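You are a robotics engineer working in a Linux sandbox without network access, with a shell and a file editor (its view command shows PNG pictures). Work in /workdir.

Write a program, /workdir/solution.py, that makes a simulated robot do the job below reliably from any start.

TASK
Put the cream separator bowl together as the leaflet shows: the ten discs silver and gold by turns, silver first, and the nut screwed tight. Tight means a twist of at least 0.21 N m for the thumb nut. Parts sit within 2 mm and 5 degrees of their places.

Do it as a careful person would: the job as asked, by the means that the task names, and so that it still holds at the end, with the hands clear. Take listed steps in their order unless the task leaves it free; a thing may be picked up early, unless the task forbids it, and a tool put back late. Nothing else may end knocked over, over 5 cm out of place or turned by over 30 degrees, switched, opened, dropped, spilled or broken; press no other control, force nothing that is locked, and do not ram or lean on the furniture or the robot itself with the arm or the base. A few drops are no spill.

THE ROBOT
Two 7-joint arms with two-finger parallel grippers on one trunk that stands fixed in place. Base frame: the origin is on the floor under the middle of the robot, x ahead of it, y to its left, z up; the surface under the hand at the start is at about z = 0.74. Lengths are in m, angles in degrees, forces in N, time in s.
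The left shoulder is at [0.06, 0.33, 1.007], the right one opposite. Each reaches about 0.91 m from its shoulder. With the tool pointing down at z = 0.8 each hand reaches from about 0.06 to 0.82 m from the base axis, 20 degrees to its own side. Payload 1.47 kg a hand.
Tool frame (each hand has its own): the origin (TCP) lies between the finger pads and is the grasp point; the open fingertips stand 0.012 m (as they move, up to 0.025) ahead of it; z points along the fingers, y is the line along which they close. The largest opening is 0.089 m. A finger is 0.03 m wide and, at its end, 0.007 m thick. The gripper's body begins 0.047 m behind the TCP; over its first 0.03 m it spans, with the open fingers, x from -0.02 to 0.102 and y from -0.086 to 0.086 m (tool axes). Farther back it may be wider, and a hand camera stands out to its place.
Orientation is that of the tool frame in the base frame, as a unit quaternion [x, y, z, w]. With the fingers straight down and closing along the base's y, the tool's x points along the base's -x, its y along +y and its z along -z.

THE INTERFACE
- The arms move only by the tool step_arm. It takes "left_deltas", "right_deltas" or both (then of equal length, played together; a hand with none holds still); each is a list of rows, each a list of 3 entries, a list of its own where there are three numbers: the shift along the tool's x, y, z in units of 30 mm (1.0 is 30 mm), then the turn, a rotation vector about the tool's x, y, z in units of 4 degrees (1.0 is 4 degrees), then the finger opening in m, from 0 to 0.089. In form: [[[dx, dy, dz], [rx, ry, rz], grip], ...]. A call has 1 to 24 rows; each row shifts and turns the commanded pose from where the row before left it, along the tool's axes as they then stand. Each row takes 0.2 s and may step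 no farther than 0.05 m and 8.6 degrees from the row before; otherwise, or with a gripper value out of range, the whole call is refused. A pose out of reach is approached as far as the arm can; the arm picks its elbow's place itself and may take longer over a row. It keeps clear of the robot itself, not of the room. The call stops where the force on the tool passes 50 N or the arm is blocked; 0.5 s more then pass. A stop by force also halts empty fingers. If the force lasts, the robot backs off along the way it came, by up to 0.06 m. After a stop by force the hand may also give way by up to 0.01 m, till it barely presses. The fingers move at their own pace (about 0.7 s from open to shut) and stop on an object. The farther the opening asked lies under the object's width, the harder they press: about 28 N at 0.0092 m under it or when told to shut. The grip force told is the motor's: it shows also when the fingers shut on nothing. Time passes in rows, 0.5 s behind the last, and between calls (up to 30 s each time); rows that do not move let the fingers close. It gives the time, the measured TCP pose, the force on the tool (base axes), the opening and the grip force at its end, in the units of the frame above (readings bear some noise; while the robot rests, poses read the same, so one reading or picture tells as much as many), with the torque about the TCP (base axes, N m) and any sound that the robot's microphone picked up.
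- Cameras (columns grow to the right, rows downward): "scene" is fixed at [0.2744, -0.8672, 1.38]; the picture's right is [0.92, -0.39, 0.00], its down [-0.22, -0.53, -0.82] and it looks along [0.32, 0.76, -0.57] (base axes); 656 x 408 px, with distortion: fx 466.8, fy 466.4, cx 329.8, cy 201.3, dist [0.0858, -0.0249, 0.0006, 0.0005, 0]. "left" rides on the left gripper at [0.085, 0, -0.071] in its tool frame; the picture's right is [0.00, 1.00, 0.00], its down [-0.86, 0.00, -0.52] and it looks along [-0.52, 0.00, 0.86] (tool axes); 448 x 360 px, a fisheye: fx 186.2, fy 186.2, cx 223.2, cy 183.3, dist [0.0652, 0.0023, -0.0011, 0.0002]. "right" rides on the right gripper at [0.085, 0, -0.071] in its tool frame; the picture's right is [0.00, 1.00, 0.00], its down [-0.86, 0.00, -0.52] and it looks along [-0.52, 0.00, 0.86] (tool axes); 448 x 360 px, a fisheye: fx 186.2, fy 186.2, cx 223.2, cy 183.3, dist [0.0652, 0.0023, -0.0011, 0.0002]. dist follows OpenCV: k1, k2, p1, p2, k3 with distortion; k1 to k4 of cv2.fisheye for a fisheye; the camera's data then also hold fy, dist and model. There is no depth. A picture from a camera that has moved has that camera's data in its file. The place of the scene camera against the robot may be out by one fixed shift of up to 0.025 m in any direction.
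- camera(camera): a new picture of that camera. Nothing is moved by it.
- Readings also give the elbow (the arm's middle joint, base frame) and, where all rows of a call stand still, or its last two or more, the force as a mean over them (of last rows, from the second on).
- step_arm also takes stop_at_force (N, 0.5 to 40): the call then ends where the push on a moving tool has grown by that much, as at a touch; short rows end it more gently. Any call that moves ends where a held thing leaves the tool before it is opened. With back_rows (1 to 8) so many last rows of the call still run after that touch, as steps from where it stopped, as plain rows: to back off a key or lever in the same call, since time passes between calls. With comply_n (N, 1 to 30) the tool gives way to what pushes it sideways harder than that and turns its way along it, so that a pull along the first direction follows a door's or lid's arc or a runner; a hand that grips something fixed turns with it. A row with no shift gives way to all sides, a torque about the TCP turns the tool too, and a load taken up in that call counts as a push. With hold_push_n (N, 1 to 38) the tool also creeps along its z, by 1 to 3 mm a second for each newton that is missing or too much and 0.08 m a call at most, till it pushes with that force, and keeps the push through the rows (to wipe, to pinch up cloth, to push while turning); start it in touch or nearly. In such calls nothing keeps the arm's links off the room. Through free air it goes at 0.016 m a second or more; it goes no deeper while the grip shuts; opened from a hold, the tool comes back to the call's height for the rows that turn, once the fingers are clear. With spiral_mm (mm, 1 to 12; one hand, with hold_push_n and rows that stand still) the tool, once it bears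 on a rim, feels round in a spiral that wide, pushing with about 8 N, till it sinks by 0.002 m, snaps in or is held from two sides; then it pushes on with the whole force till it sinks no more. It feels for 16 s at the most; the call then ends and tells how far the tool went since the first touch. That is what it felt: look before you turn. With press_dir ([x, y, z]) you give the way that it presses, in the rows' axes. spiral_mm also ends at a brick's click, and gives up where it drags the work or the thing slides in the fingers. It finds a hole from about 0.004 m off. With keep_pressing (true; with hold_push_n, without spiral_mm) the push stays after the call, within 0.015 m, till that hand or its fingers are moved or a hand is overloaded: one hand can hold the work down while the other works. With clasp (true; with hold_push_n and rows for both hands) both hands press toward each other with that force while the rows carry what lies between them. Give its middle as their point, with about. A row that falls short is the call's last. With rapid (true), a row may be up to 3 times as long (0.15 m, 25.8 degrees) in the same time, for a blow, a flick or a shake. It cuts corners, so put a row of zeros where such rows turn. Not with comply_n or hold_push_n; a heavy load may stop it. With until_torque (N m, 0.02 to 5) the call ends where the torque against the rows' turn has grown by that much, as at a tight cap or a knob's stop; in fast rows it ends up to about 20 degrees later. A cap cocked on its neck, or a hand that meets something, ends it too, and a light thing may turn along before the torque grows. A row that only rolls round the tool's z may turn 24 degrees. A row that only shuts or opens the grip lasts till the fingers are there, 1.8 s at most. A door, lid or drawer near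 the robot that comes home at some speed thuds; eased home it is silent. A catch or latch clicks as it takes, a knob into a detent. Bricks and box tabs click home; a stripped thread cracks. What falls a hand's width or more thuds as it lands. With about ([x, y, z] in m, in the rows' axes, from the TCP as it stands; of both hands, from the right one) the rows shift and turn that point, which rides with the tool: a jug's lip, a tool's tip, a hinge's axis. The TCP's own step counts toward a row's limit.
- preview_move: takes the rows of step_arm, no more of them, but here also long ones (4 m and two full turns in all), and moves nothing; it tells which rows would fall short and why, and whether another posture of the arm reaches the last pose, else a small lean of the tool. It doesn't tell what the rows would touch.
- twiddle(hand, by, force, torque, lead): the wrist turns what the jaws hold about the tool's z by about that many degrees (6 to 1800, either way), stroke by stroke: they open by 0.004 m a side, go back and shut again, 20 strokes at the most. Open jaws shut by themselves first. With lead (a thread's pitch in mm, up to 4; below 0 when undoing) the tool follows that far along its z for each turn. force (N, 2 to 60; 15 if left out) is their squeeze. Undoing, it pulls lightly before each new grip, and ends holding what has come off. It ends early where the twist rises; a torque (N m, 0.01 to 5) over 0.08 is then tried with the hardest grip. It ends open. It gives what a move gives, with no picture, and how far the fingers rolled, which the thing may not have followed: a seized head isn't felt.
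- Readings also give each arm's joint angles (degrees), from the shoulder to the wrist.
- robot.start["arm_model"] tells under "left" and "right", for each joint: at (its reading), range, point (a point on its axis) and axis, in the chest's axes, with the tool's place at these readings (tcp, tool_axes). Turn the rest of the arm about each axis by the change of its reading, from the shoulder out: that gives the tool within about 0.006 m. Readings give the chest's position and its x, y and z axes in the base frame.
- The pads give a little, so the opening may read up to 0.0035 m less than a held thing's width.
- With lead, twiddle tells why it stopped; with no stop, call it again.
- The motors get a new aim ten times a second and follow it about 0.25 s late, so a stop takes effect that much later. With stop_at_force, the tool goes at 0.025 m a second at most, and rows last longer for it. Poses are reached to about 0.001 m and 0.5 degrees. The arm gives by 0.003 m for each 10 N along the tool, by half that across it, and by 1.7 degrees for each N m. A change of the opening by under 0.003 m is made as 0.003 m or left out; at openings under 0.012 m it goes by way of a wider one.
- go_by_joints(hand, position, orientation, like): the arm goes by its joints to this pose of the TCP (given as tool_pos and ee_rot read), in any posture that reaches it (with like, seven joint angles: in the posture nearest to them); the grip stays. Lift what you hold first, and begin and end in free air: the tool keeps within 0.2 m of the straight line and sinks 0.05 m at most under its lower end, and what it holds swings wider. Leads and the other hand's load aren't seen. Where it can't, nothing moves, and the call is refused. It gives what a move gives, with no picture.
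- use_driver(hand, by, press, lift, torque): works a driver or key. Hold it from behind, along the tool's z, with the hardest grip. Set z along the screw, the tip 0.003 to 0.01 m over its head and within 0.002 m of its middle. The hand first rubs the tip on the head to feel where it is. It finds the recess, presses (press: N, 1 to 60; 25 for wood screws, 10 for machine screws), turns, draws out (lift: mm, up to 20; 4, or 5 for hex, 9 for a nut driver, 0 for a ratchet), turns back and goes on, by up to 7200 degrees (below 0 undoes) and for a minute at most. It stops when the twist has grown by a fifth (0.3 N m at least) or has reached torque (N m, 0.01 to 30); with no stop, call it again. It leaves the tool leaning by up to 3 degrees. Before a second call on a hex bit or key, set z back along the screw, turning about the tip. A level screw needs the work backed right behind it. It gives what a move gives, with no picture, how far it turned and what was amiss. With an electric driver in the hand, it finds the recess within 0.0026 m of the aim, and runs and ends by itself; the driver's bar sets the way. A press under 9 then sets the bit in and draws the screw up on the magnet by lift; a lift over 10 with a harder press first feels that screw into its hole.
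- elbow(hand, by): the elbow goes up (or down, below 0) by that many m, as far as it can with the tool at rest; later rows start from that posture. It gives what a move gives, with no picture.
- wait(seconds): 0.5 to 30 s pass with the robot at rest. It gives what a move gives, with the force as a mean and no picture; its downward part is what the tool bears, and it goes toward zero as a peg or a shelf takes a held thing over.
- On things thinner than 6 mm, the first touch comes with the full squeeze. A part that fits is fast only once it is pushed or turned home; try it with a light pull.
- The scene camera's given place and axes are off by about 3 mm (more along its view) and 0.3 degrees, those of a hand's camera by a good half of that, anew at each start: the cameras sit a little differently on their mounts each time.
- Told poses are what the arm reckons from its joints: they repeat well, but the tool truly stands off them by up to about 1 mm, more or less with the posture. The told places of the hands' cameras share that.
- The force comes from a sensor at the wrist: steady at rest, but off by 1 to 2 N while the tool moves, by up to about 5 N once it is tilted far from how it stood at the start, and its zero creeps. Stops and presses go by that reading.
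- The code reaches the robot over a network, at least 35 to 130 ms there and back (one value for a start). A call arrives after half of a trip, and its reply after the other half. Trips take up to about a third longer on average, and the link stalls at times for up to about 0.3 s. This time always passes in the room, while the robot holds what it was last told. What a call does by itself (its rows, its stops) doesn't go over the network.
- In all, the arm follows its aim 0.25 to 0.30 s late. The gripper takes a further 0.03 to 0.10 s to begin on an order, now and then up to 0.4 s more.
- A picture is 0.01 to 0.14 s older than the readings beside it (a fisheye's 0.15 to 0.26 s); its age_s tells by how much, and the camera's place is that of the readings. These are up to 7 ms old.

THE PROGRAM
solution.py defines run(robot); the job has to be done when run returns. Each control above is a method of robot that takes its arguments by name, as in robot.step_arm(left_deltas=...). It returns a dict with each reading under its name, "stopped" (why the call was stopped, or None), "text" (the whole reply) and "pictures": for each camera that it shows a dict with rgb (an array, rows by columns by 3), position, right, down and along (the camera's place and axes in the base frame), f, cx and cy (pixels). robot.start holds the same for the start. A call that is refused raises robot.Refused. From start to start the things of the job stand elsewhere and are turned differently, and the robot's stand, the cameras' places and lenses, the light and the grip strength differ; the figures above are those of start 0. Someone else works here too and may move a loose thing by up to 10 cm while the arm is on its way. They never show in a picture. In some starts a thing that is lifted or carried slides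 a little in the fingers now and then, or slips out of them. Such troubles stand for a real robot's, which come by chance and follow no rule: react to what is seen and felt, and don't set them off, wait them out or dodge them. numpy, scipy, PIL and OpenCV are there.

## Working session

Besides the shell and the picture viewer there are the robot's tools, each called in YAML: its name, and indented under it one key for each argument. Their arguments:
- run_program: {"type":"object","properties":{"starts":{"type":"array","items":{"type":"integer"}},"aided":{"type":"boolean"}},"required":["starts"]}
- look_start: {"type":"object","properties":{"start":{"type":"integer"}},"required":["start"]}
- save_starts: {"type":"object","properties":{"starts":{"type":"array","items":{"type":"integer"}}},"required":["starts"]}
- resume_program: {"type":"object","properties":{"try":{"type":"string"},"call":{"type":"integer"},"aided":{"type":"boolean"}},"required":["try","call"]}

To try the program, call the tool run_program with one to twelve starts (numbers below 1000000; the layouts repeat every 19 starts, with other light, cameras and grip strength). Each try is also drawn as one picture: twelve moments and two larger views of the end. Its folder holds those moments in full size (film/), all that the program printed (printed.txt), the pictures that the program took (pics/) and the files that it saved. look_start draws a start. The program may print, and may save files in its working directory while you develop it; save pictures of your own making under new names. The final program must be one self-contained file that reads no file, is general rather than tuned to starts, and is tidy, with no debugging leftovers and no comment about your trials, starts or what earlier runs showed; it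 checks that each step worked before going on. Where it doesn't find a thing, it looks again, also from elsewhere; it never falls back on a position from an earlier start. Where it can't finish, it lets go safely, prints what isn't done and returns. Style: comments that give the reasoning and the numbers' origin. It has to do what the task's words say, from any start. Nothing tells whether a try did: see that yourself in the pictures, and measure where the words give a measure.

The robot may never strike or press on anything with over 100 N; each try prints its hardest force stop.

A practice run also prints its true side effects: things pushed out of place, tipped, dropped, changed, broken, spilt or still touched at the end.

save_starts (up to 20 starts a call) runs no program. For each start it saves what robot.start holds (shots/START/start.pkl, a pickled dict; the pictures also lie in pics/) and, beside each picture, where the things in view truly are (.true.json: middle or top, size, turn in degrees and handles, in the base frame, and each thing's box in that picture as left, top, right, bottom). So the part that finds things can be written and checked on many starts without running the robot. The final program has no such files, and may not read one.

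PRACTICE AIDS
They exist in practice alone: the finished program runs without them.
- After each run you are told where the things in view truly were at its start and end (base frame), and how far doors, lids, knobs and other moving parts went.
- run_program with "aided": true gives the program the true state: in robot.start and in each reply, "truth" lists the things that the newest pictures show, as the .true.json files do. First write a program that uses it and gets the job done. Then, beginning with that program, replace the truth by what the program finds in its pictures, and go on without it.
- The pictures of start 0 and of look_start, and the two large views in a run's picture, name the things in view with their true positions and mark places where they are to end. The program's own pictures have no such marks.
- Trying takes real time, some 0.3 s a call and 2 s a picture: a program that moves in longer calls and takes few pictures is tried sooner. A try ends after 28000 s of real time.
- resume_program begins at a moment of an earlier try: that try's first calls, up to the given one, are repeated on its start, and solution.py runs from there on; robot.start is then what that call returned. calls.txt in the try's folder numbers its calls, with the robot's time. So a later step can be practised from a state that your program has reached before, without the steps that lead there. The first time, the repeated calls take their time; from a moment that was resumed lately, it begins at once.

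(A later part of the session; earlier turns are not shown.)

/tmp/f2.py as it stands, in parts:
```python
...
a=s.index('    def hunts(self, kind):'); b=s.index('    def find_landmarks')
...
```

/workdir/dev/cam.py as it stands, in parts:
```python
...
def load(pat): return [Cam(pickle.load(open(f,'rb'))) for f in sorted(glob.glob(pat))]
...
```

run_program:
  starts: [83,84,85,86,87,88,89,90,91,92,93,94]

```text
start 83: the program ran to its end; ended at 1296 s after 825 calls; force stops 0; side effects: none; picture: runs/045_start83/film.png
truly, at the start (base frame, m): rubber ring middle [0.673, 0.016, 0.757], turned -91.0 degrees; disc carrier middle [0.735, 0.367, 0.769], turned 149.0 degrees; silver disc middle [0.519, 0.326, 0.771], turned -80.0 degrees; gold disc middle [0.519, -0.147, 0.771], turned -95.0 degrees; silver disc middle [0.534, 0.241, 0.771], turned -80.0 degrees; gold disc middle [0.511, -0.232, 0.771], turned -95.0 degrees; silver disc middle [0.549, 0.157, 0.771], turned -80.0 degrees; gold disc middle [0.504, -0.318, 0.771], turned -95.0 degrees; silver disc middle [0.602, 0.341, 0.771], turned -80.0 degrees; gold disc middle [0.602, -0.154, 0.771], turned -95.0 degrees; silver disc middle [0.617, 0.256, 0.771], turned -80.0 degrees; gold disc middle [0.595, -0.24, 0.771], turned -95.0 degrees; necked disc middle [0.632, 0.171, 0.777], turned -80.0 degrees; bowl hood middle [0.712, -0.364, 0.775], turned 158.0 degrees; thumb nut middle [0.822, -0.263, 0.747], turned -108.0 degrees; peg board middle [0.553, -0.236, 0.763], turned -95.0 degrees
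truly, at the end (base frame, m): rubber ring middle [0.56, 0.0, 0.777], turned -101.0 degrees; disc carrier middle [0.56, 0.0, 0.807], turned 149.0 degrees; silver disc middle [0.559, 0.0, 0.807], turned -77.0 degrees; gold disc middle [0.56, 0.0, 0.792], turned -99.0 degrees; silver disc middle [0.559, 0.0, 0.795], turned -81.0 degrees; gold disc middle [0.56, 0.0, 0.804], turned -96.0 degrees; silver disc middle [0.559, 0.0, 0.789], turned -80.0 degrees; gold disc middle [0.56, 0.0, 0.798], turned -85.0 degrees; silver disc middle [0.56, 0.0, 0.801], turned -82.0 degrees; gold disc middle [0.559, 0.0, 0.81], turned -93.0 degrees; necked disc middle [0.559, -0.001, 0.824], turned -79.0 degrees; bowl hood middle [0.559, 0.0, 0.814], turned 157.0 degrees; thumb nut middle [0.56, 0.0, 0.857], turned -103.0 degrees; peg board middle [0.575, 0.249, 0.763], turned -80.0 degrees; peg board middle [0.553, -0.236, 0.763], turned -95.0 degrees
Setback: the rubber ring left the fingers.
Setback: the gold disc isn't where it was.
The bowl is together and the nut is tight.

start 84: the program ran to its end; ended at 1079 s after 660 calls; force stops 0; side effects: none; picture: runs/045_start84/film.png
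truly, at the start (base frame, m): rubber ring middle [0.645, -0.023, 0.757], turned -65.0 degrees; disc carrier middle [0.657, 0.285, 0.769], turned 118.0 degrees; silver disc middle [0.405, 0.228, 0.771], turned -78.0 degrees; gold disc middle [0.432, -0.262, 0.771], turned -118.0 degrees; silver disc middle [0.423, 0.144, 0.771], turned -78.0 degrees; gold disc middle [0.391, -0.338, 0.771], turned -118.0 degrees; silver disc middle [0.44, 0.059, 0.771], turned -78.0 degrees; gold disc middle [0.35, -0.414, 0.771], turned -118.0 degrees; silver disc middle [0.488, 0.245, 0.771], turned -78.0 degrees; gold disc middle [0.506, -0.302, 0.771], turned -118.0 degrees; silver disc middle [0.505, 0.161, 0.771], turned -78.0 degrees; gold disc middle [0.465, -0.378, 0.771], turned -118.0 degrees; necked disc middle [0.523, 0.076, 0.777], turned -78.0 degrees; bowl hood middle [0.673, -0.241, 0.775], turned -73.0 degrees; thumb nut middle [0.632, -0.327, 0.747], turned 95.0 degrees; peg board middle [0.428, -0.358, 0.763], turned -118.0 degrees
truly, at the end (base frame, m): rubber ring middle [0.51, -0.099, 0.777], turned -73.0 degrees; disc carrier middle [0.509, -0.1, 0.807], turned 110.0 degrees; silver disc middle [0.509, -0.1, 0.807], turned -79.0 degrees; gold disc middle [0.51, -0.099, 0.792], turned -119.0 degrees; silver disc middle [0.51, -0.1, 0.795], turned -79.0 degrees; gold disc middle [0.509, -0.1, 0.804], turned -117.0 degrees; silver disc middle [0.51, -0.1, 0.789], turned -78.0 degrees; gold disc middle [0.51, -0.099, 0.798], turned -122.0 degrees; silver disc middle [0.509, -0.1, 0.801], turned -89.0 degrees; necked disc middle [0.509, -0.1, 0.825], turned -88.0 degrees; bowl hood middle [0.51, -0.1, 0.814], turned -73.0 degrees; thumb nut middle [0.51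, -0.1, 0.857], turned 98.0 degrees; peg board middle [0.428, -0.358, 0.763], turned -118.0 degrees; peg board middle [0.464, 0.152, 0.763], turned -78.0 degrees
The bowl is together and the nut is tight.

start 85: the program ran to its end; ended at 1106 s after 670 calls; force stops 0; side effects: none; picture: runs/045_start85/film.png
truly, at the start (base frame, m): rubber ring middle [0.655, -0.085, 0.757], turned -62.0 degrees; disc carrier middle [0.76, 0.244, 0.769], turned 161.0 degrees; silver disc middle [0.446, 0.215, 0.771], turned -83.0 degrees; gold disc middle [0.492, -0.225, 0.771], turned -98.0 degrees; silver disc middle [0.457, 0.13, 0.771], turned -83.0 degrees; gold disc middle [0.479, -0.311, 0.771], turned -98.0 degrees; silver disc middle [0.468, 0.045, 0.771], turned -83.0 degrees; gold disc middle [0.467, -0.396, 0.771], turned -98.0 degrees; silver disc middle [0.529, 0.226, 0.771], turned -83.0 degrees; gold disc middle [0.575, -0.237, 0.771], turned -98.0 degrees; silver disc middle [0.54, 0.141, 0.771], turned -83.0 degrees; gold disc middle [0.563, -0.323, 0.771], turned -98.0 degrees; necked disc middle [0.552, 0.056, 0.777], turned -83.0 degrees; bowl hood middle [0.68, -0.281, 0.775], turned -93.0 degrees; thumb nut middle [0.781, -0.458, 0.747], turned 108.0 degrees; peg board middle [0.521, -0.317, 0.763], turned -98.0 degrees
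truly, at the end (base frame, m): rubber ring middle [0.51, -0.1, 0.777], turned -68.0 degrees; disc carrier middle [0.51, -0.1, 0.807], turned 161.0 degrees; silver disc middle [0.51, -0.1, 0.807], turned -79.0 degrees; gold disc middle [0.51, -0.1, 0.792], turned -95.0 degrees; silver disc middle [0.51, -0.1, 0.795], turned -79.0 degrees; gold disc middle [0.51, -0.101, 0.804], turned -101.0 degrees; silver disc middle [0.51, -0.1, 0.789], turned -79.0 degrees; gold disc middle [0.51, -0.1, 0.798], turned -99.0 degrees; silver disc middle [0.51, -0.1, 0.801], turned -96.0 degrees; gold disc middle [0.511, -0.1, 0.81], turned -97.0 degrees; necked disc middle [0.511, -0.1, 0.825], turned -83.0 degrees; bowl hood middle [0.511, -0.1, 0.814], turned -93.0 degrees; thumb nut middle [0.51, -0.1, 0.857], turned 152.0 degrees; peg board middle [0.521, -0.317, 0.763], turned -98.0 degrees; peg board middle [0.499, 0.136, 0.763], turned -83.0 degrees
The bowl is together and the nut is tight.

start 86: the program ran to its end; ended at 1050 s after 627 calls; force stops 0; side effects: none; picture: runs/045_start86/film.png
truly, at the start (base frame, m): rubber ring middle [0.698, 0.026, 0.757], turned -113.0 degrees; disc carrier middle [0.672, 0.144, 0.769], turned 43.0 degrees; silver disc middle [0.429, 0.305, 0.771], turned -79.0 degrees; gold disc middle [0.492, -0.133, 0.771], turned -119.0 degrees; silver disc middle [0.446, 0.221, 0.771], turned -79.0 degrees; gold disc middle [0.45, -0.209, 0.771], turned -119.0 degrees; silver disc middle [0.462, 0.137, 0.771], turned -79.0 degrees; gold disc middle [0.409, -0.284, 0.771], turned -119.0 degrees; silver disc middle [0.511, 0.322, 0.771], turned -79.0 degrees; gold disc middle [0.565, -0.174, 0.771], turned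 -119.0 degrees; silver disc middle [0.528, 0.237, 0.771], turned -79.0 degrees; gold disc middle [0.524, -0.249, 0.771], turned -119.0 degrees; necked disc middle [0.545, 0.153, 0.777], turned -79.0 degrees; bowl hood middle [0.708, -0.357, 0.775], turned 83.0 degrees; thumb nut middle [0.676, -0.225, 0.747], turned -123.0 degrees; peg board middle [0.487, 0.229, 0.763], turned -79.0 degrees
truly, at the end (base frame, m): rubber ring middle [0.56, 0.0, 0.777], turned -115.0 degrees; disc carrier middle [0.561, 0.0, 0.807], turned 43.0 degrees; gold disc middle [0.561, 0.0, 0.792], turned -121.0 degrees; silver disc middle [0.561, 0.001, 0.801], turned -79.0 degrees; gold disc middle [0.561, 0.0, 0.804], turned -119.0 degrees; silver disc middle [0.561, 0.001, 0.789], turned -79.0 degrees; silver disc middle [0.561, 0.0, 0.807], turned -78.0 degrees; gold disc middle [0.561, 0.0, 0.798], turned -121.0 degrees; silver disc middle [0.56, 0.0, 0.795], turned -78.0 degrees; gold disc middle [0.561, 0.0, 0.81], turned -120.0 degrees; necked disc middle [0.561, 0.0, 0.825], turned -78.0 degrees; bowl hood middle [0.561, 0.0, 0.814], turned 83.0 degrees; thumb nut middle [0.56, 0.0, 0.857], turned -117.0 degrees; peg board middle [0.487, 0.229, 0.763], turned -79.0 degrees; peg board middle [0.487, -0.229, 0.763], turned -119.0 degrees
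The bowl is together and the nut is tight.

start 87: the program ran to its end; ended at 1156 s after 718 calls; force stops 0; side effects: none; picture: runs/045_start87/film.png
truly, at the start (base frame, m): rubber ring middle [0.723, 0.044, 0.757], turned -75.0 degrees; disc carrier middle [0.451, 0.187, 0.769], turned 108.0 degrees; silver disc middle [0.623, 0.349, 0.771], turned -85.0 degrees; gold disc middle [0.604, -0.106, 0.771], turned -93.0 degrees; silver disc middle [0.63, 0.264, 0.771], turned -85.0 degrees; gold disc middle [0.6, -0.192, 0.771], turned -93.0 degrees; silver disc middle [0.638, 0.178, 0.771], turned -85.0 degrees; gold disc middle [0.595, -0.278, 0.771], turned -93.0 degrees; silver disc middle [0.706, 0.357, 0.771], turned -85.0 degrees; gold disc middle [0.688, -0.111, 0.771], turned -93.0 degrees; silver disc middle [0.714, 0.271, 0.771], turned -85.0 degrees; gold disc middle [0.683, -0.197, 0.771], turned -93.0 degrees; necked disc middle [0.722, 0.186, 0.777], turned -85.0 degrees; bowl hood middle [0.812, -0.14, 0.775], turned 179.0 degrees; thumb nut middle [0.765, -0.335, 0.747], turned -116.0 degrees; peg board middle [0.641, -0.194, 0.763], turned -93.0 degrees
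truly, at the end (base frame, m): rubber ring middle [0.61, 0.05, 0.777], turned -78.0 degrees; disc carrier middle [0.609, 0.05, 0.807], turned 108.0 degrees; silver disc middle [0.609, 0.05, 0.807], turned -83.0 degrees; gold disc middle [0.609, 0.05, 0.792], turned -95.0 degrees; silver disc middle [0.609, 0.05, 0.795], turned -83.0 degrees; gold disc middle [0.609, 0.05, 0.804], turned -92.0 degrees; silver disc middle [0.609, 0.05, 0.789], turned -84.0 degrees; gold disc middle [0.609, 0.05, 0.798], turned -95.0 degrees; silver disc middle [0.609, 0.05, 0.801], turned -86.0 degrees; gold disc middle [0.609, 0.05, 0.81], turned -94.0 degrees; necked disc middle [0.61, 0.051, 0.825], turned -88.0 degrees; bowl hood middle [0.61, 0.051, 0.814], turned 176.0 degrees; thumb nut middle [0.61, 0.05, 0.857], turned -109.0 degrees; peg board middle [0.671, 0.268, 0.763], turned -85.0 degrees
The bowl is together and the nut is tight.

start 88: the program ran to its end; ended at 1042 s after 635 calls; force stops 0; side effects: none; picture: runs/045_start88/film.png
truly, at the start (base frame, m): rubber ring middle [0.701, -0.076, 0.757], turned -61.0 degrees; disc carrier middle [0.427, 0.121, 0.769], turned 36.0 degrees; silver disc middle [0.61, 0.199, 0.771], turned -66.0 degrees; gold disc middle [0.461, -0.288, 0.771], turned -76.0 degrees; silver disc middle [0.645, 0.12, 0.771], turned -66.0 degrees; gold disc middle [0.481, -0.372, 0.771], turned -76.0 degrees; silver disc middle [0.679, 0.042, 0.771], turned -66.0 degrees; gold disc middle [0.502, -0.455, 0.771], turned -76.0 degrees; silver disc middle [0.687, 0.233, 0.771], turned -66.0 degrees; gold disc middle [0.543, -0.268, 0.771], turned -76.0 degrees; silver disc middle [0.722, 0.154, 0.771],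 turned -66.0 degrees; gold disc middle [0.563, -0.352, 0.771], turned -76.0 degrees; necked disc middle [0.756, 0.075, 0.777], turned -66.0 degrees; bowl hood middle [0.723, -0.503, 0.775], turned -129.0 degrees; thumb nut middle [0.731, -0.393, 0.747], turned 13.0 degrees; peg board middle [0.522, -0.362, 0.763], turned -76.0 degrees
truly, at the end (base frame, m): rubber ring middle [0.56, -0.099, 0.777], turned -60.0 degrees; disc carrier middle [0.56, -0.1, 0.807], turned 25.0 degrees; silver disc middle [0.561, -0.1, 0.795], turned -69.0 degrees; necked disc middle [0.56, -0.1, 0.825], turned -67.0 degrees; bowl hood middle [0.56, -0.1, 0.814], turned -126.0 degrees; thumb nut middle [0.56, -0.1, 0.857], turned 16.0 degrees; peg board middle [0.522, -0.362, 0.763], turned -76.0 degrees; peg board middle [0.684, 0.137, 0.763], turned -66.0 degrees
The bowl is together and the nut is tight.

start 89: the program ran to its end; ended at 1050 s after 628 calls; force stops 0; side effects: none; picture: runs/045_start89/film.png
truly, at the start (base frame, m): rubber ring middle [0.642, -0.14, 0.757], turned -92.0 degrees; disc carrier middle [0.52, 0.29, 0.769], turned -151.0 degrees; silver disc middle [0.564, 0.144, 0.771], turned -91.0 degrees; gold disc middle [0.465, -0.321, 0.771], turned -102.0 degrees; silver disc middle [0.562, 0.058, 0.771], turned -91.0 degrees; gold disc middle [0.447, -0.405, 0.771], turned -102.0 degrees; silver disc middle [0.56, -0.028, 0.771], turned -91.0 degrees; gold disc middle [0.43, -0.489, 0.771], turned -102.0 degrees; silver disc middle [0.648, 0.142, 0.771], turned -91.0 degrees; gold disc middle [0.547, -0.337, 0.771], turned -102.0 degrees; silver disc middle [0.646, 0.056, 0.771], turned -91.0 degrees; gold disc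 middle [0.53, -0.422, 0.771], turned -102.0 degrees; necked disc middle [0.644, -0.03, 0.777], turned -91.0 degrees; bowl hood middle [0.694, -0.326, 0.775], turned -48.0 degrees; thumb nut middle [0.699, -0.435, 0.747], turned 21.0 degrees; peg board middle [0.489, -0.413, 0.763], turned -102.0 degrees
truly, at the end (base frame, m): rubber ring middle [0.51, -0.15, 0.777], turned -88.0 degrees; disc carrier middle [0.511, -0.15, 0.807], turned -160.0 degrees; silver disc middle [0.511, -0.15, 0.807], turned -95.0 degrees; gold disc middle [0.511, -0.15, 0.792], turned -99.0 degrees; silver disc middle [0.511, -0.15, 0.795], turned -92.0 degrees; gold disc middle [0.511, -0.15, 0.804], turned -69.0 degrees; silver disc middle [0.511, -0.149, 0.789], turned -92.0 degrees; gold disc middle [0.511, -0.15, 0.798], turned -95.0 degrees; silver disc middle [0.511, -0.15, 0.801], turned -97.0 degrees; gold disc middle [0.511, -0.15, 0.81], turned -94.0 degrees; necked disc middle [0.511, -0.15, 0.825], turned -91.0 degrees; bowl hood middle [0.51, -0.15, 0.814], turned -48.0 degrees; thumb nut middle [0.51, -0.15, 0.857], turned 27.0 degrees; peg board middle [0.489, -0.413, 0.763], turned -102.0 degrees; peg board middle [0.604, 0.057, 0.763], turned -91.0 degrees
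The bowl is together and the nut is tight.

start 90: the program ran to its end; ended at 1059 s after 668 calls; force stops 0; side effects: none; picture: runs/045_start90/film.png
truly, at the start (base frame, m): rubber ring middle [0.678, -0.069, 0.757], turned -68.0 degrees; disc carrier middle [0.594, 0.197, 0.769], turned 146.0 degrees; silver disc middle [0.38, 0.284, 0.771], turned -83.0 degrees; gold disc middle [0.403, -0.183, 0.771], turned -88.0 degrees; silver disc middle [0.39, 0.198, 0.771], turned -83.0 degrees; gold disc middle [0.407, -0.269, 0.771], turned -88.0 degrees; silver disc middle [0.401, 0.113, 0.771], turned -83.0 degrees; gold disc middle [0.411, -0.355, 0.771], turned -88.0 degrees; silver disc middle [0.463, 0.294, 0.771], turned -83.0 degrees; gold disc middle [0.487, -0.18, 0.771], turned -88.0 degrees; silver disc middle [0.474, 0.209, 0.771], turned -83.0 degrees; gold disc middle [0.491, -0.266, 0.771], turned -88.0 degrees; necked disc middle [0.484, 0.123, 0.777], turned -83.0 degrees; bowl hood middle [0.625, -0.185, 0.775], turned -106.0 degrees; thumb nut middle [0.636, -0.363, 0.747], turned -91.0 degrees; peg board middle [0.432, 0.203, 0.763], turned -83.0 degrees
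truly, at the end (base frame, m): rubber ring middle [0.51, -0.05, 0.777], turned -73.0 degrees; disc carrier middle [0.511, -0.05, 0.807], turned 137.0 degrees; gold disc middle [0.511, -0.05, 0.798], turned -87.0 degrees; silver disc middle [0.511, -0.05, 0.801], turned -98.0 degrees; gold disc middle [0.511, -0.05, 0.81], turned -88.0 degrees; silver disc middle [0.511, -0.05, 0.789], turned -80.0 degrees; silver disc middle [0.511, -0.05, 0.807], turned -79.0 degrees; gold disc middle [0.511, -0.05, 0.792], turned -88.0 degrees; silver disc middle [0.511, -0.05, 0.795], turned -88.0 degrees; gold disc middle [0.511, -0.05, 0.804], turned -57.0 degrees; necked disc middle [0.511, -0.05, 0.825], turned -84.0 degrees; bowl hood middle [0.511, -0.05, 0.814], turned -106.0 degrees; thumb nut middle [0.51, -0.05, 0.857], turned -85.0 degrees; peg board middle [0.432, 0.203, 0.763], turned -83.0 degrees; peg board middle [0.449, -0.267, 0.763], turned -88.0 degrees
The bowl is together and the nut is tight.

start 91: the program ran to its end; ended at 1095 s after 682 calls; force stops 0; side effects: none; picture: runs/045_start91/film.png
truly, at the start (base frame, m): rubber ring middle [0.697, -0.077, 0.757], turned -107.0 degrees; disc carrier middle [0.774, 0.048, 0.769], turned 178.0 degrees; silver disc middle [0.569, 0.296, 0.771], turned -88.0 degrees; gold disc middle [0.504, -0.225, 0.771], turned -108.0 degrees; silver disc middle [0.571, 0.21, 0.771], turned -88.0 degrees; gold disc middle [0.478, -0.307, 0.771], turned -108.0 degrees; silver disc middle [0.573, 0.124, 0.771], turned -88.0 degrees; gold disc middle [0.452, -0.389, 0.771], turned -108.0 degrees; silver disc middle [0.653, 0.299, 0.771], turned -88.0 degrees; gold disc middle [0.584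, -0.251, 0.771], turned -108.0 degrees; silver disc middle [0.655, 0.213, 0.771], turned -88.0 degrees; gold disc middle [0.558, -0.333, 0.771], turned -108.0 degrees; necked disc middle [0.657, 0.127, 0.777], turned -88.0 degrees; bowl hood middle [0.718, -0.214, 0.775], turned -49.0 degrees; thumb nut middle [0.695, -0.366, 0.747], turned 40.0 degrees; peg board middle [0.518, -0.32, 0.763], turned -108.0 degrees
truly, at the end (base frame, m): rubber ring middle [0.56, -0.05, 0.777], turned -105.0 degrees; disc carrier middle [0.559, -0.05, 0.807], turned 178.0 degrees; silver disc middle [0.56, -0.049, 0.807], turned -93.0 degrees; gold disc middle [0.559, -0.05, 0.792], turned -112.0 degrees; gold disc middle [0.56, -0.049, 0.804], turned -108.0 degrees; silver disc middle [0.559, -0.049, 0.789], turned -88.0 degrees; gold disc middle [0.56, -0.049, 0.798], turned -109.0 degrees; silver disc middle [0.56, -0.05, 0.801], turned -87.0 degrees; gold disc middle [0.56, -0.049, 0.81], turned -110.0 degrees; necked disc middle [0.559, -0.05, 0.825], turned -89.0 degrees; bowl hood middle [0.559, -0.05, 0.814], turned -49.0 degrees; thumb nut middle [0.56, -0.05, 0.857], turned 44.0 degrees; peg board middle [0.518, -0.32, 0.763], turned -108.0 degrees; peg board middle [0.613, 0.212, 0.763], turned -88.0 degrees
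The bowl is together and the nut is tight.

start 92: the program ran to its end; ended at 1066 s after 684 calls; force stops 0; side effects: none; picture: runs/045_start92/film.png
truly, at the start (base frame, m): rubber ring middle [0.667, -0.027, 0.757], turned -72.0 degrees; disc carrier middle [0.718, 0.245, 0.769], turned -152.0 degrees; silver disc middle [0.498, 0.304, 0.771], turned -117.0 degrees; gold disc middle [0.502, -0.227, 0.771], turned -98.0 degrees; silver disc middle [0.458, 0.228, 0.771], turned -117.0 degrees; gold disc middle [0.489, -0.312, 0.771], turned -98.0 degrees; silver disc middle [0.419, 0.151, 0.771], turned -117.0 degrees; gold disc middle [0.477, -0.397, 0.771], turned -98.0 degrees; silver disc middle [0.572, 0.266, 0.771], turned -117.0 degrees; gold disc middle [0.585, -0.239, 0.771], turned -98.0 degrees; silver disc middle [0.533, 0.189, 0.771], turned -117.0 degrees; gold disc middle [0.572, -0.324, 0.771], turned -98.0 degrees; necked disc middle [0.493, 0.113, 0.777], turned -117.0 degrees; bowl hood middle [0.695, -0.169, 0.775], turned 124.0 degrees; thumb nut middle [0.685, -0.408, 0.747], turned -39.0 degrees; peg board middle [0.531, -0.318, 0.763], turned -98.0 degrees
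truly, at the end (base frame, m): rubber ring middle [0.509, -0.05, 0.777], turned -76.0 degrees; disc carrier middle [0.511, -0.05, 0.807], turned -162.0 degrees; gold disc middle [0.511, -0.05, 0.792], turned -94.0 degrees; silver disc middle [0.51, -0.05, 0.801], turned -117.0 degrees; gold disc middle [0.51, -0.05, 0.804], turned -93.0 degrees; silver disc middle [0.511, -0.05, 0.789], turned -124.0 degrees; silver disc middle [0.511, -0.05, 0.807], turned -134.0 degrees; gold disc middle [0.511, -0.05, 0.798], turned -95.0 degrees; silver disc middle [0.511, -0.05, 0.795], turned -128.0 degrees; gold disc middle [0.511, -0.05, 0.81], turned -96.0 degrees; necked disc middle [0.511, -0.05, 0.825], turned -117.0 degrees; bowl hood middle [0.51, -0.049, 0.814], turned 123.0 degrees; thumb nut middle [0.51, -0.05, 0.857], turned -32.0 degrees; peg board middle [0.495, 0.208, 0.763], turned -117.0 degrees; peg board middle [0.531, -0.318, 0.763], turned -98.0 degrees
The bowl is together and the nut is tight.

start 93: the program ran to its end; ended at 1234 s after 729 calls; force stops 0; side effects: none; picture: runs/045_start93/film.png
truly, at the start (base frame, m): rubber ring middle [0.671, -0.018, 0.757], turned -84.0 degrees; disc carrier middle [0.785, -0.059, 0.769], turned 72.0 degrees; silver disc middle [0.552, 0.313, 0.771], turned -74.0 degrees; gold disc middle [0.547, -0.165, 0.771], turned -91.0 degrees; silver disc middle [0.576, 0.23, 0.771], turned -74.0 degrees; gold disc middle [0.546, -0.251, 0.771], turned -91.0 degrees; silver disc middle [0.6, 0.148, 0.771], turned -74.0 degrees; gold disc middle [0.545, -0.337, 0.771], turned -91.0 degrees; silver disc middle [0.632, 0.336, 0.771], turned -74.0 degrees; gold disc middle [0.631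, -0.166, 0.771], turned -91.0 degrees; silver disc middle [0.656, 0.254, 0.771], turned -74.0 degrees; gold disc middle [0.63, -0.252, 0.771], turned -91.0 degrees; necked disc middle [0.681, 0.171, 0.777], turned -74.0 degrees; bowl hood middle [0.791, -0.2, 0.775], turned 93.0 degrees; thumb nut middle [0.741, -0.301, 0.747], turned 90.0 degrees; peg board middle [0.616, 0.242, 0.763], turned -74.0 degrees
truly, at the end (base frame, m): rubber ring middle [0.56, 0.0, 0.777], turned -81.0 degrees; disc carrier middle [0.559, 0.0, 0.807], turned 72.0 degrees; silver disc middle [0.559, 0.0, 0.807], turned -75.0 degrees; gold disc middle [0.56, 0.0, 0.792], turned -92.0 degrees; silver disc middle [0.56, 0.0, 0.795], turned -73.0 degrees; gold disc middle [0.559, 0.0, 0.804], turned -61.0 degrees; silver disc middle [0.559, 0.0, 0.789], turned -70.0 degrees; gold disc middle [0.56, 0.0, 0.798], turned -93.0 degrees; silver disc middle [0.559, 0.0, 0.801], turned -73.0 degrees; gold disc middle [0.559, 0.0, 0.81], turned -91.0 degrees; necked disc middle [0.559, 0.0, 0.825], turned -74.0 degrees; bowl hood middle [0.56, 0.0, 0.814], turned 92.0 degrees; thumb nut middle [0.56, 0.0, 0.857], turned 95.0 degrees; peg board middle [0.616, 0.242, 0.763], turned -74.0 degrees; peg board middle [0.588, -0.251, 0.763], turned -91.0 degrees
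Setback: the disc carrier isn't where it was.
The bowl is together and the nut is tight.

start 94: the program ran to its end; ended at 1035 s after 646 calls; force stops 0; side effects: none; picture: runs/045_start94/film.png
truly, at the start (base frame, m): rubber ring middle [0.686, 0.042, 0.757], turned -80.0 degrees; disc carrier middle [0.416, 0.219, 0.769], turned -74.0 degrees; silver disc middle [0.586, 0.345, 0.771], turned -95.0 degrees; gold disc middle [0.492, -0.126, 0.771], turned -103.0 degrees; silver disc middle [0.579, 0.259, 0.771], turned -95.0 degrees; gold disc middle [0.472, -0.21, 0.771], turned -103.0 degrees; silver disc middle [0.573, 0.174, 0.771], turned -95.0 degrees; gold disc middle [0.452, -0.294, 0.771], turned -103.0 degrees; silver disc middle [0.67, 0.338, 0.771], turned -95.0 degrees; gold disc middle [0.574, -0.146, 0.771], turned -103.0 degrees; silver disc middle [0.663, 0.253, 0.771], turned -95.0 degrees; gold disc middle [0.554, -0.23, 0.771], turned -103.0 degrees; necked disc middle [0.656, 0.167, 0.777], turned -95.0 degrees; bowl hood middle [0.671, -0.161, 0.775], turned -90.0 degrees; thumb nut middle [0.738, -0.35, 0.747], turned 158.0 degrees; peg board middle [0.513, -0.22, 0.763], turned -103.0 degrees
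truly, at the end (base frame, m): rubber ring middle [0.56, 0.0, 0.777], turned -82.0 degrees; disc carrier middle [0.561, 0.0, 0.807], turned -74.0 degrees; silver disc middle [0.561, 0.001, 0.807], turned -125.0 degrees; gold disc middle [0.561, 0.0, 0.792], turned -101.0 degrees; silver disc middle [0.561, 0.0, 0.795], turned -123.0 degrees; gold disc middle [0.561, 0.0, 0.804], turned -102.0 degrees; silver disc middle [0.561, 0.0, 0.789], turned -97.0 degrees; gold disc middle [0.561, 0.0, 0.798], turned -99.0 degrees; silver disc middle [0.561, 0.0, 0.801], turned -96.0 degrees; gold disc middle [0.561, 0.0, 0.81], turned -102.0 degrees; necked disc middle [0.561, 0.0, 0.825], turned -94.0 degrees; bowl hood middle [0.561, 0.0, 0.814], turned -90.0 degrees; thumb nut middle [0.56, 0.0, 0.857], turned 162.0 degrees; peg board middle [0.621, 0.256, 0.763], turned -95.0 degrees; peg board middle [0.513, -0.22, 0.763], turned -103.0 degrees
The bowl is together and the nut is tight.
```

View /workdir/runs/045_start83/film.png

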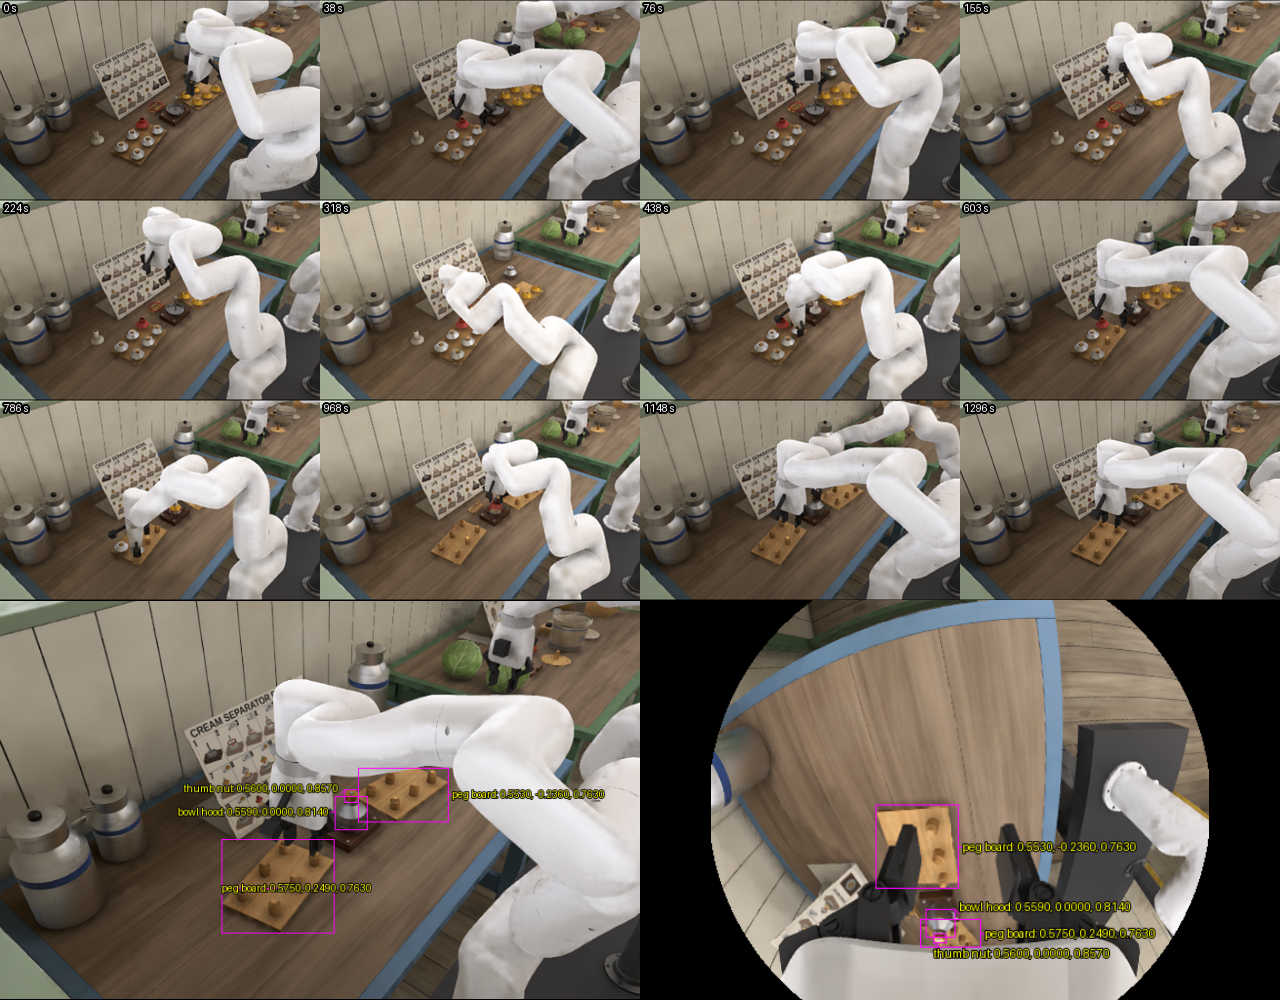

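```bash
cd /workdir && ls runs/045_start88 runs/045_start88/film; ls runs/045_start88/pics | grep png | tr '\n' ' '; cat runs/045_start88/pics/$(ls runs/045_start88/pics | grep json | tail -1); cmp solution.py runs/045_start88/solution.py && echo same
```

```text
runs/045_start88:
calls.txt
film
film.png
pics
printed.txt
solution.py

runs/045_start88/film:
00_0s.png
01_40s.png
02_66s.png
03_104s.png
04_177s.png
05_226s.png
06_319s.png
07_403s.png
08_554s.png
09_760s.png
10_901s.png
11_1042s.png
000_left.png 000_right.png 000_scene.png 006_left.png 009_left.png 013_left.png 016_left.png 020_left.png 024_right.png 028_right.png 031_right.png 035_right.png 038_right.png 045_left.png 049_left.png 053_left.png 056_left.png 069_right.png 073_right.png 077_right.png 080_right.png 093_right.png 097_right.png 103_right.png 107_right.png 116_left.png 121_left.png 133_left.png 137_left.png 152_left.png 156_left.png 160_left.png 164_left.png 172_left.png 182_left.png 189_left.png 202_left.png 211_left.png 219_left.png 231_left.png 241_left.png 250_right.png 255_right.png 267_right.png 273_right.png 281_left.png 290_left.png 302_left.png 309_left.png 317_right.png 326_right.png 333_right.png 340_right.png 347_left.png 356_left.png 368_left.png 374_left.png 382_right.png 388_right.png 395_right.png 406_right.png 413_left.png 422_left.png 431_left.png 441_left.png 448_right.png 458_right.png 469_right.png 482_right.png 489_left.png 495_left.png 509_left.png 515_left.png 523_right.png 530_right.png 538_right.png 543_right.png 550_left.png 559_left.png 571_left.png 578_left.png 585_right.png 594_right.png 603_right.png 615_right.png 620_right.png 626_right.png 636_right.png 647_right.png 652_right.png 662_right.png 672_right.png 682_right.png {"position": [0.633, -0.0579, 0.9513], "right":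 [0.4989, -0.8666, 0.0031], "down": [-0.7478, -0.4286, 0.507], "along": [-0.438, -0.2552, -0.8619], "f": 186.2, "cx": 223.2, "cy": 183.3, "fy": 186.2, "dist": [0.0652, 0.0023, -0.0011, 0.0002], "model": "fisheye", "age_s": 0.174}same
```

```bash
cd /workdir && cat > dev/strips.py <<'E'
"""per run: the picture taken after each disc was let go"""
import sys,glob,json,numpy as np,cv2
from PIL import Image,ImageDraw
rows=[]
for d in sys.argv[2:]:
    P=[(f,json.load(open(f))) for f in sorted(glob.glob(d+'/pics/*.json'),key=lambda f:int(f.split('/')[-1].split('_')[0])) if 'scene' not in f and 'true' not in f]
    def tcp(j):
        A=np.c_[j['right'],j['down'],j['along']]; z=A@[0,-.52,.86]; x=A@[0,-.86,-.52]
        return np.array(j['position'])-.085*x+.071*z, z
    sp=tcp(P[-1][1])[0][:2]
    sel=[]
    for f,j in P:
        t,z=tcp(j); pad=t+0.014*z
        if np.linalg.norm(pad[:2]-sp)<0.008 and pad[2]<0.845: sel.append((f,j))
    row=[]
    for f,j in sel[-13:]:
        A=np.c_[j['right'],j['down'],j['along']]; v=(np.r_[sp,0.805]-j['position'])@A
        r=np.hypot(v[0],v[1]); th=np.arctan2(r,v[2]); u=v[:2]/r*th*j['f']+[j['cx'],j['cy']]
        row.append(Image.open(f[:-4]+'png').crop((u[0]-75,u[1]-75,u[0]+75,u[1]+75)).resize((112,112)))
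    rows.append((d.split('start')[-1],row))
S=Image.new('RGB',(30+112*13,112*len(rows)))
for i,(n,row) in enumerate(rows):
    ImageDraw.Draw(S).text((3,i*112+50),n,fill='white')
    for k,m in enumerate(row): S.paste(m,(30+112*k,112*i))
S.save(sys.argv[1])
E
python dev/strips.py v/strips.png runs/045_start*
```

```text
(no output)
```

View /workdir/v/strips.png

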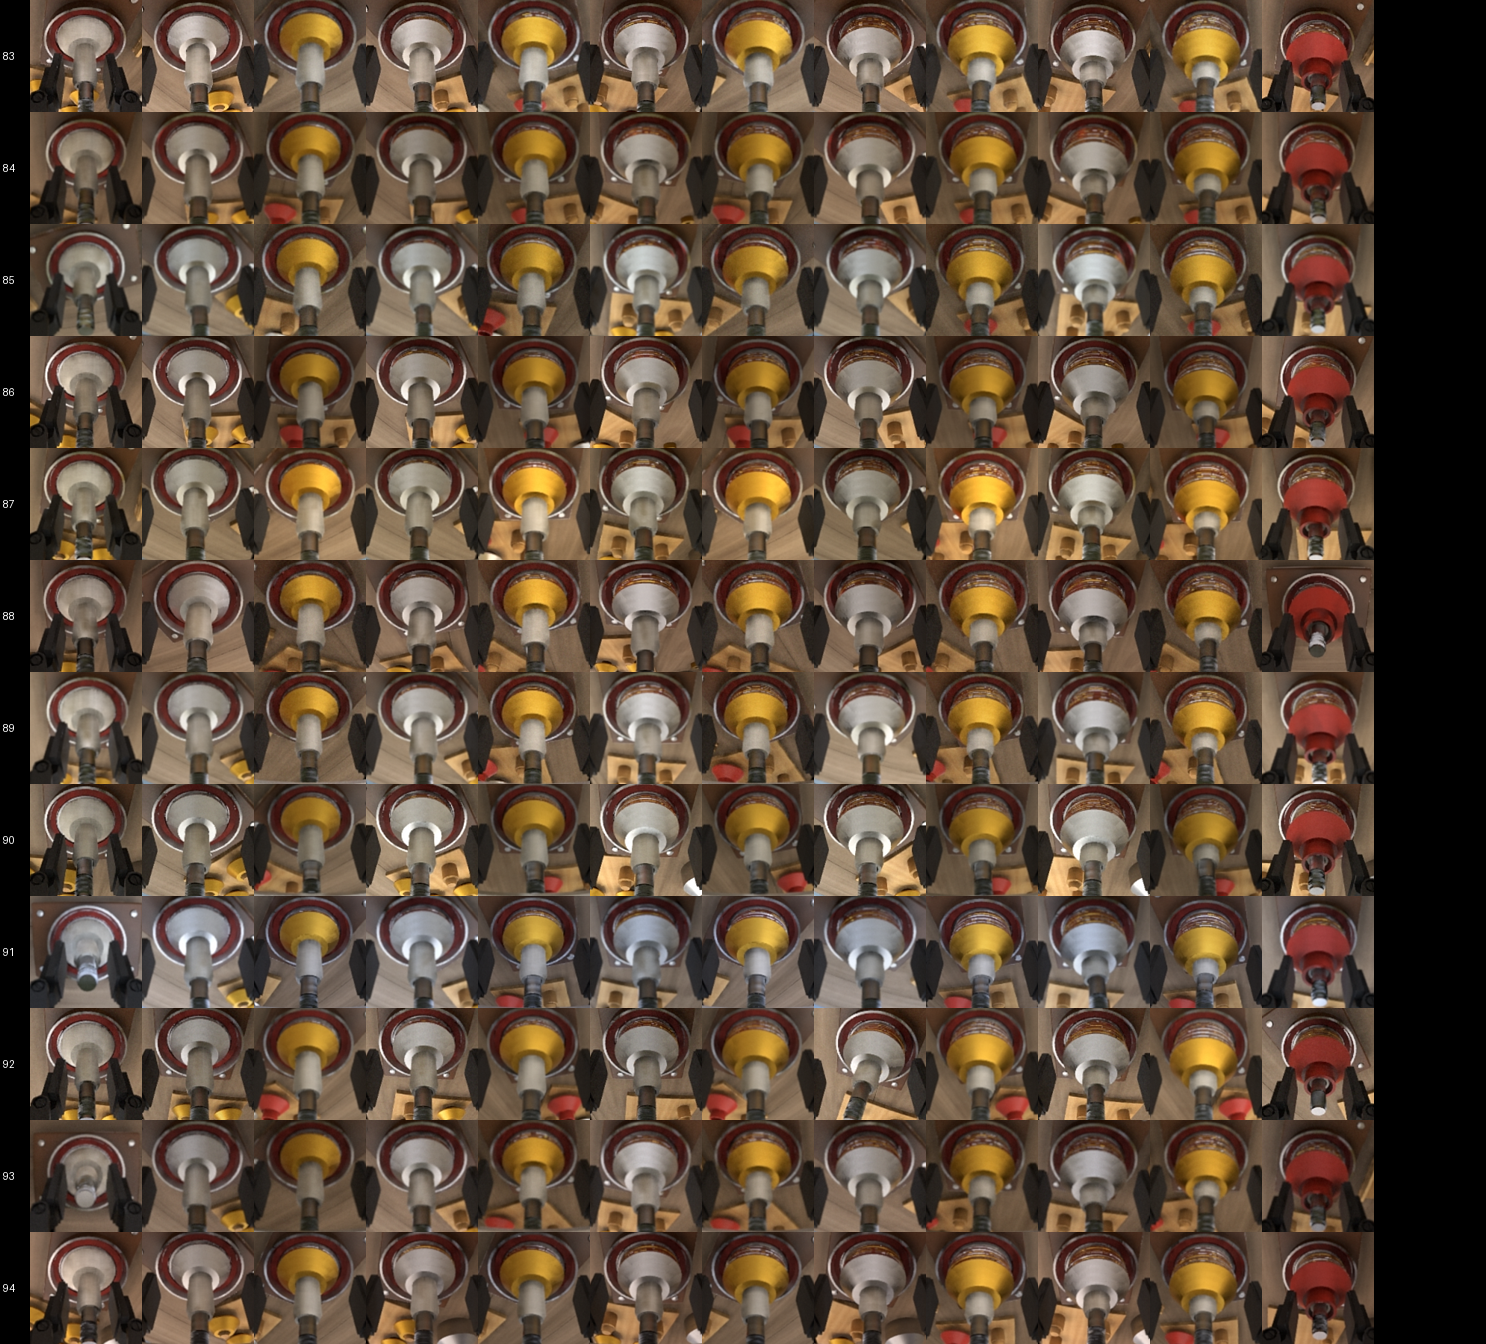

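```bash
cd /workdir && python - <<'E'
import glob,json,numpy as np
from PIL import Image,ImageDraw
out=[]
for d in ('runs/045_start83','runs/045_start93'):
    P=[(f,json.load(open(f))) for f in sorted(glob.glob(d+'/pics/*.json'),key=lambda f:int(f.split('/')[-1].split('_')[0])) if 'scene' not in f]
    hi=[j['position'][2]>1.08 for f,j in P]
    starts=[i for i in range(25,len(P)-4) if all(hi[i:i+4]) and not hi[i-1]]
    print(d,[P[i][0].split('/')[-1] for i in starts])
    for i in starts: out.append([P[k][0][:-4]+'png' for k in (i-2,i-1)]+[P[i+k][0][:-4]+'png' for k in ((7,) if 'start83' in d else (2,))]+[P[i+10][0][:-4]+'png'])
S=Image.new('RGB',(448*4,360*len(out)))
for r,row in enumerate(out):
    for c,f in enumerate(row):
        S.paste(Image.open(f),(448*c,360*r)); ImageDraw.Draw(S).text((448*c+3,360*r+3),f[9:],fill='yellow')
S.save('v/a.png')
E
```

```text
runs/045_start83 ['141_left.json', '443_left.json']
runs/045_start93 ['188_left.json']
```

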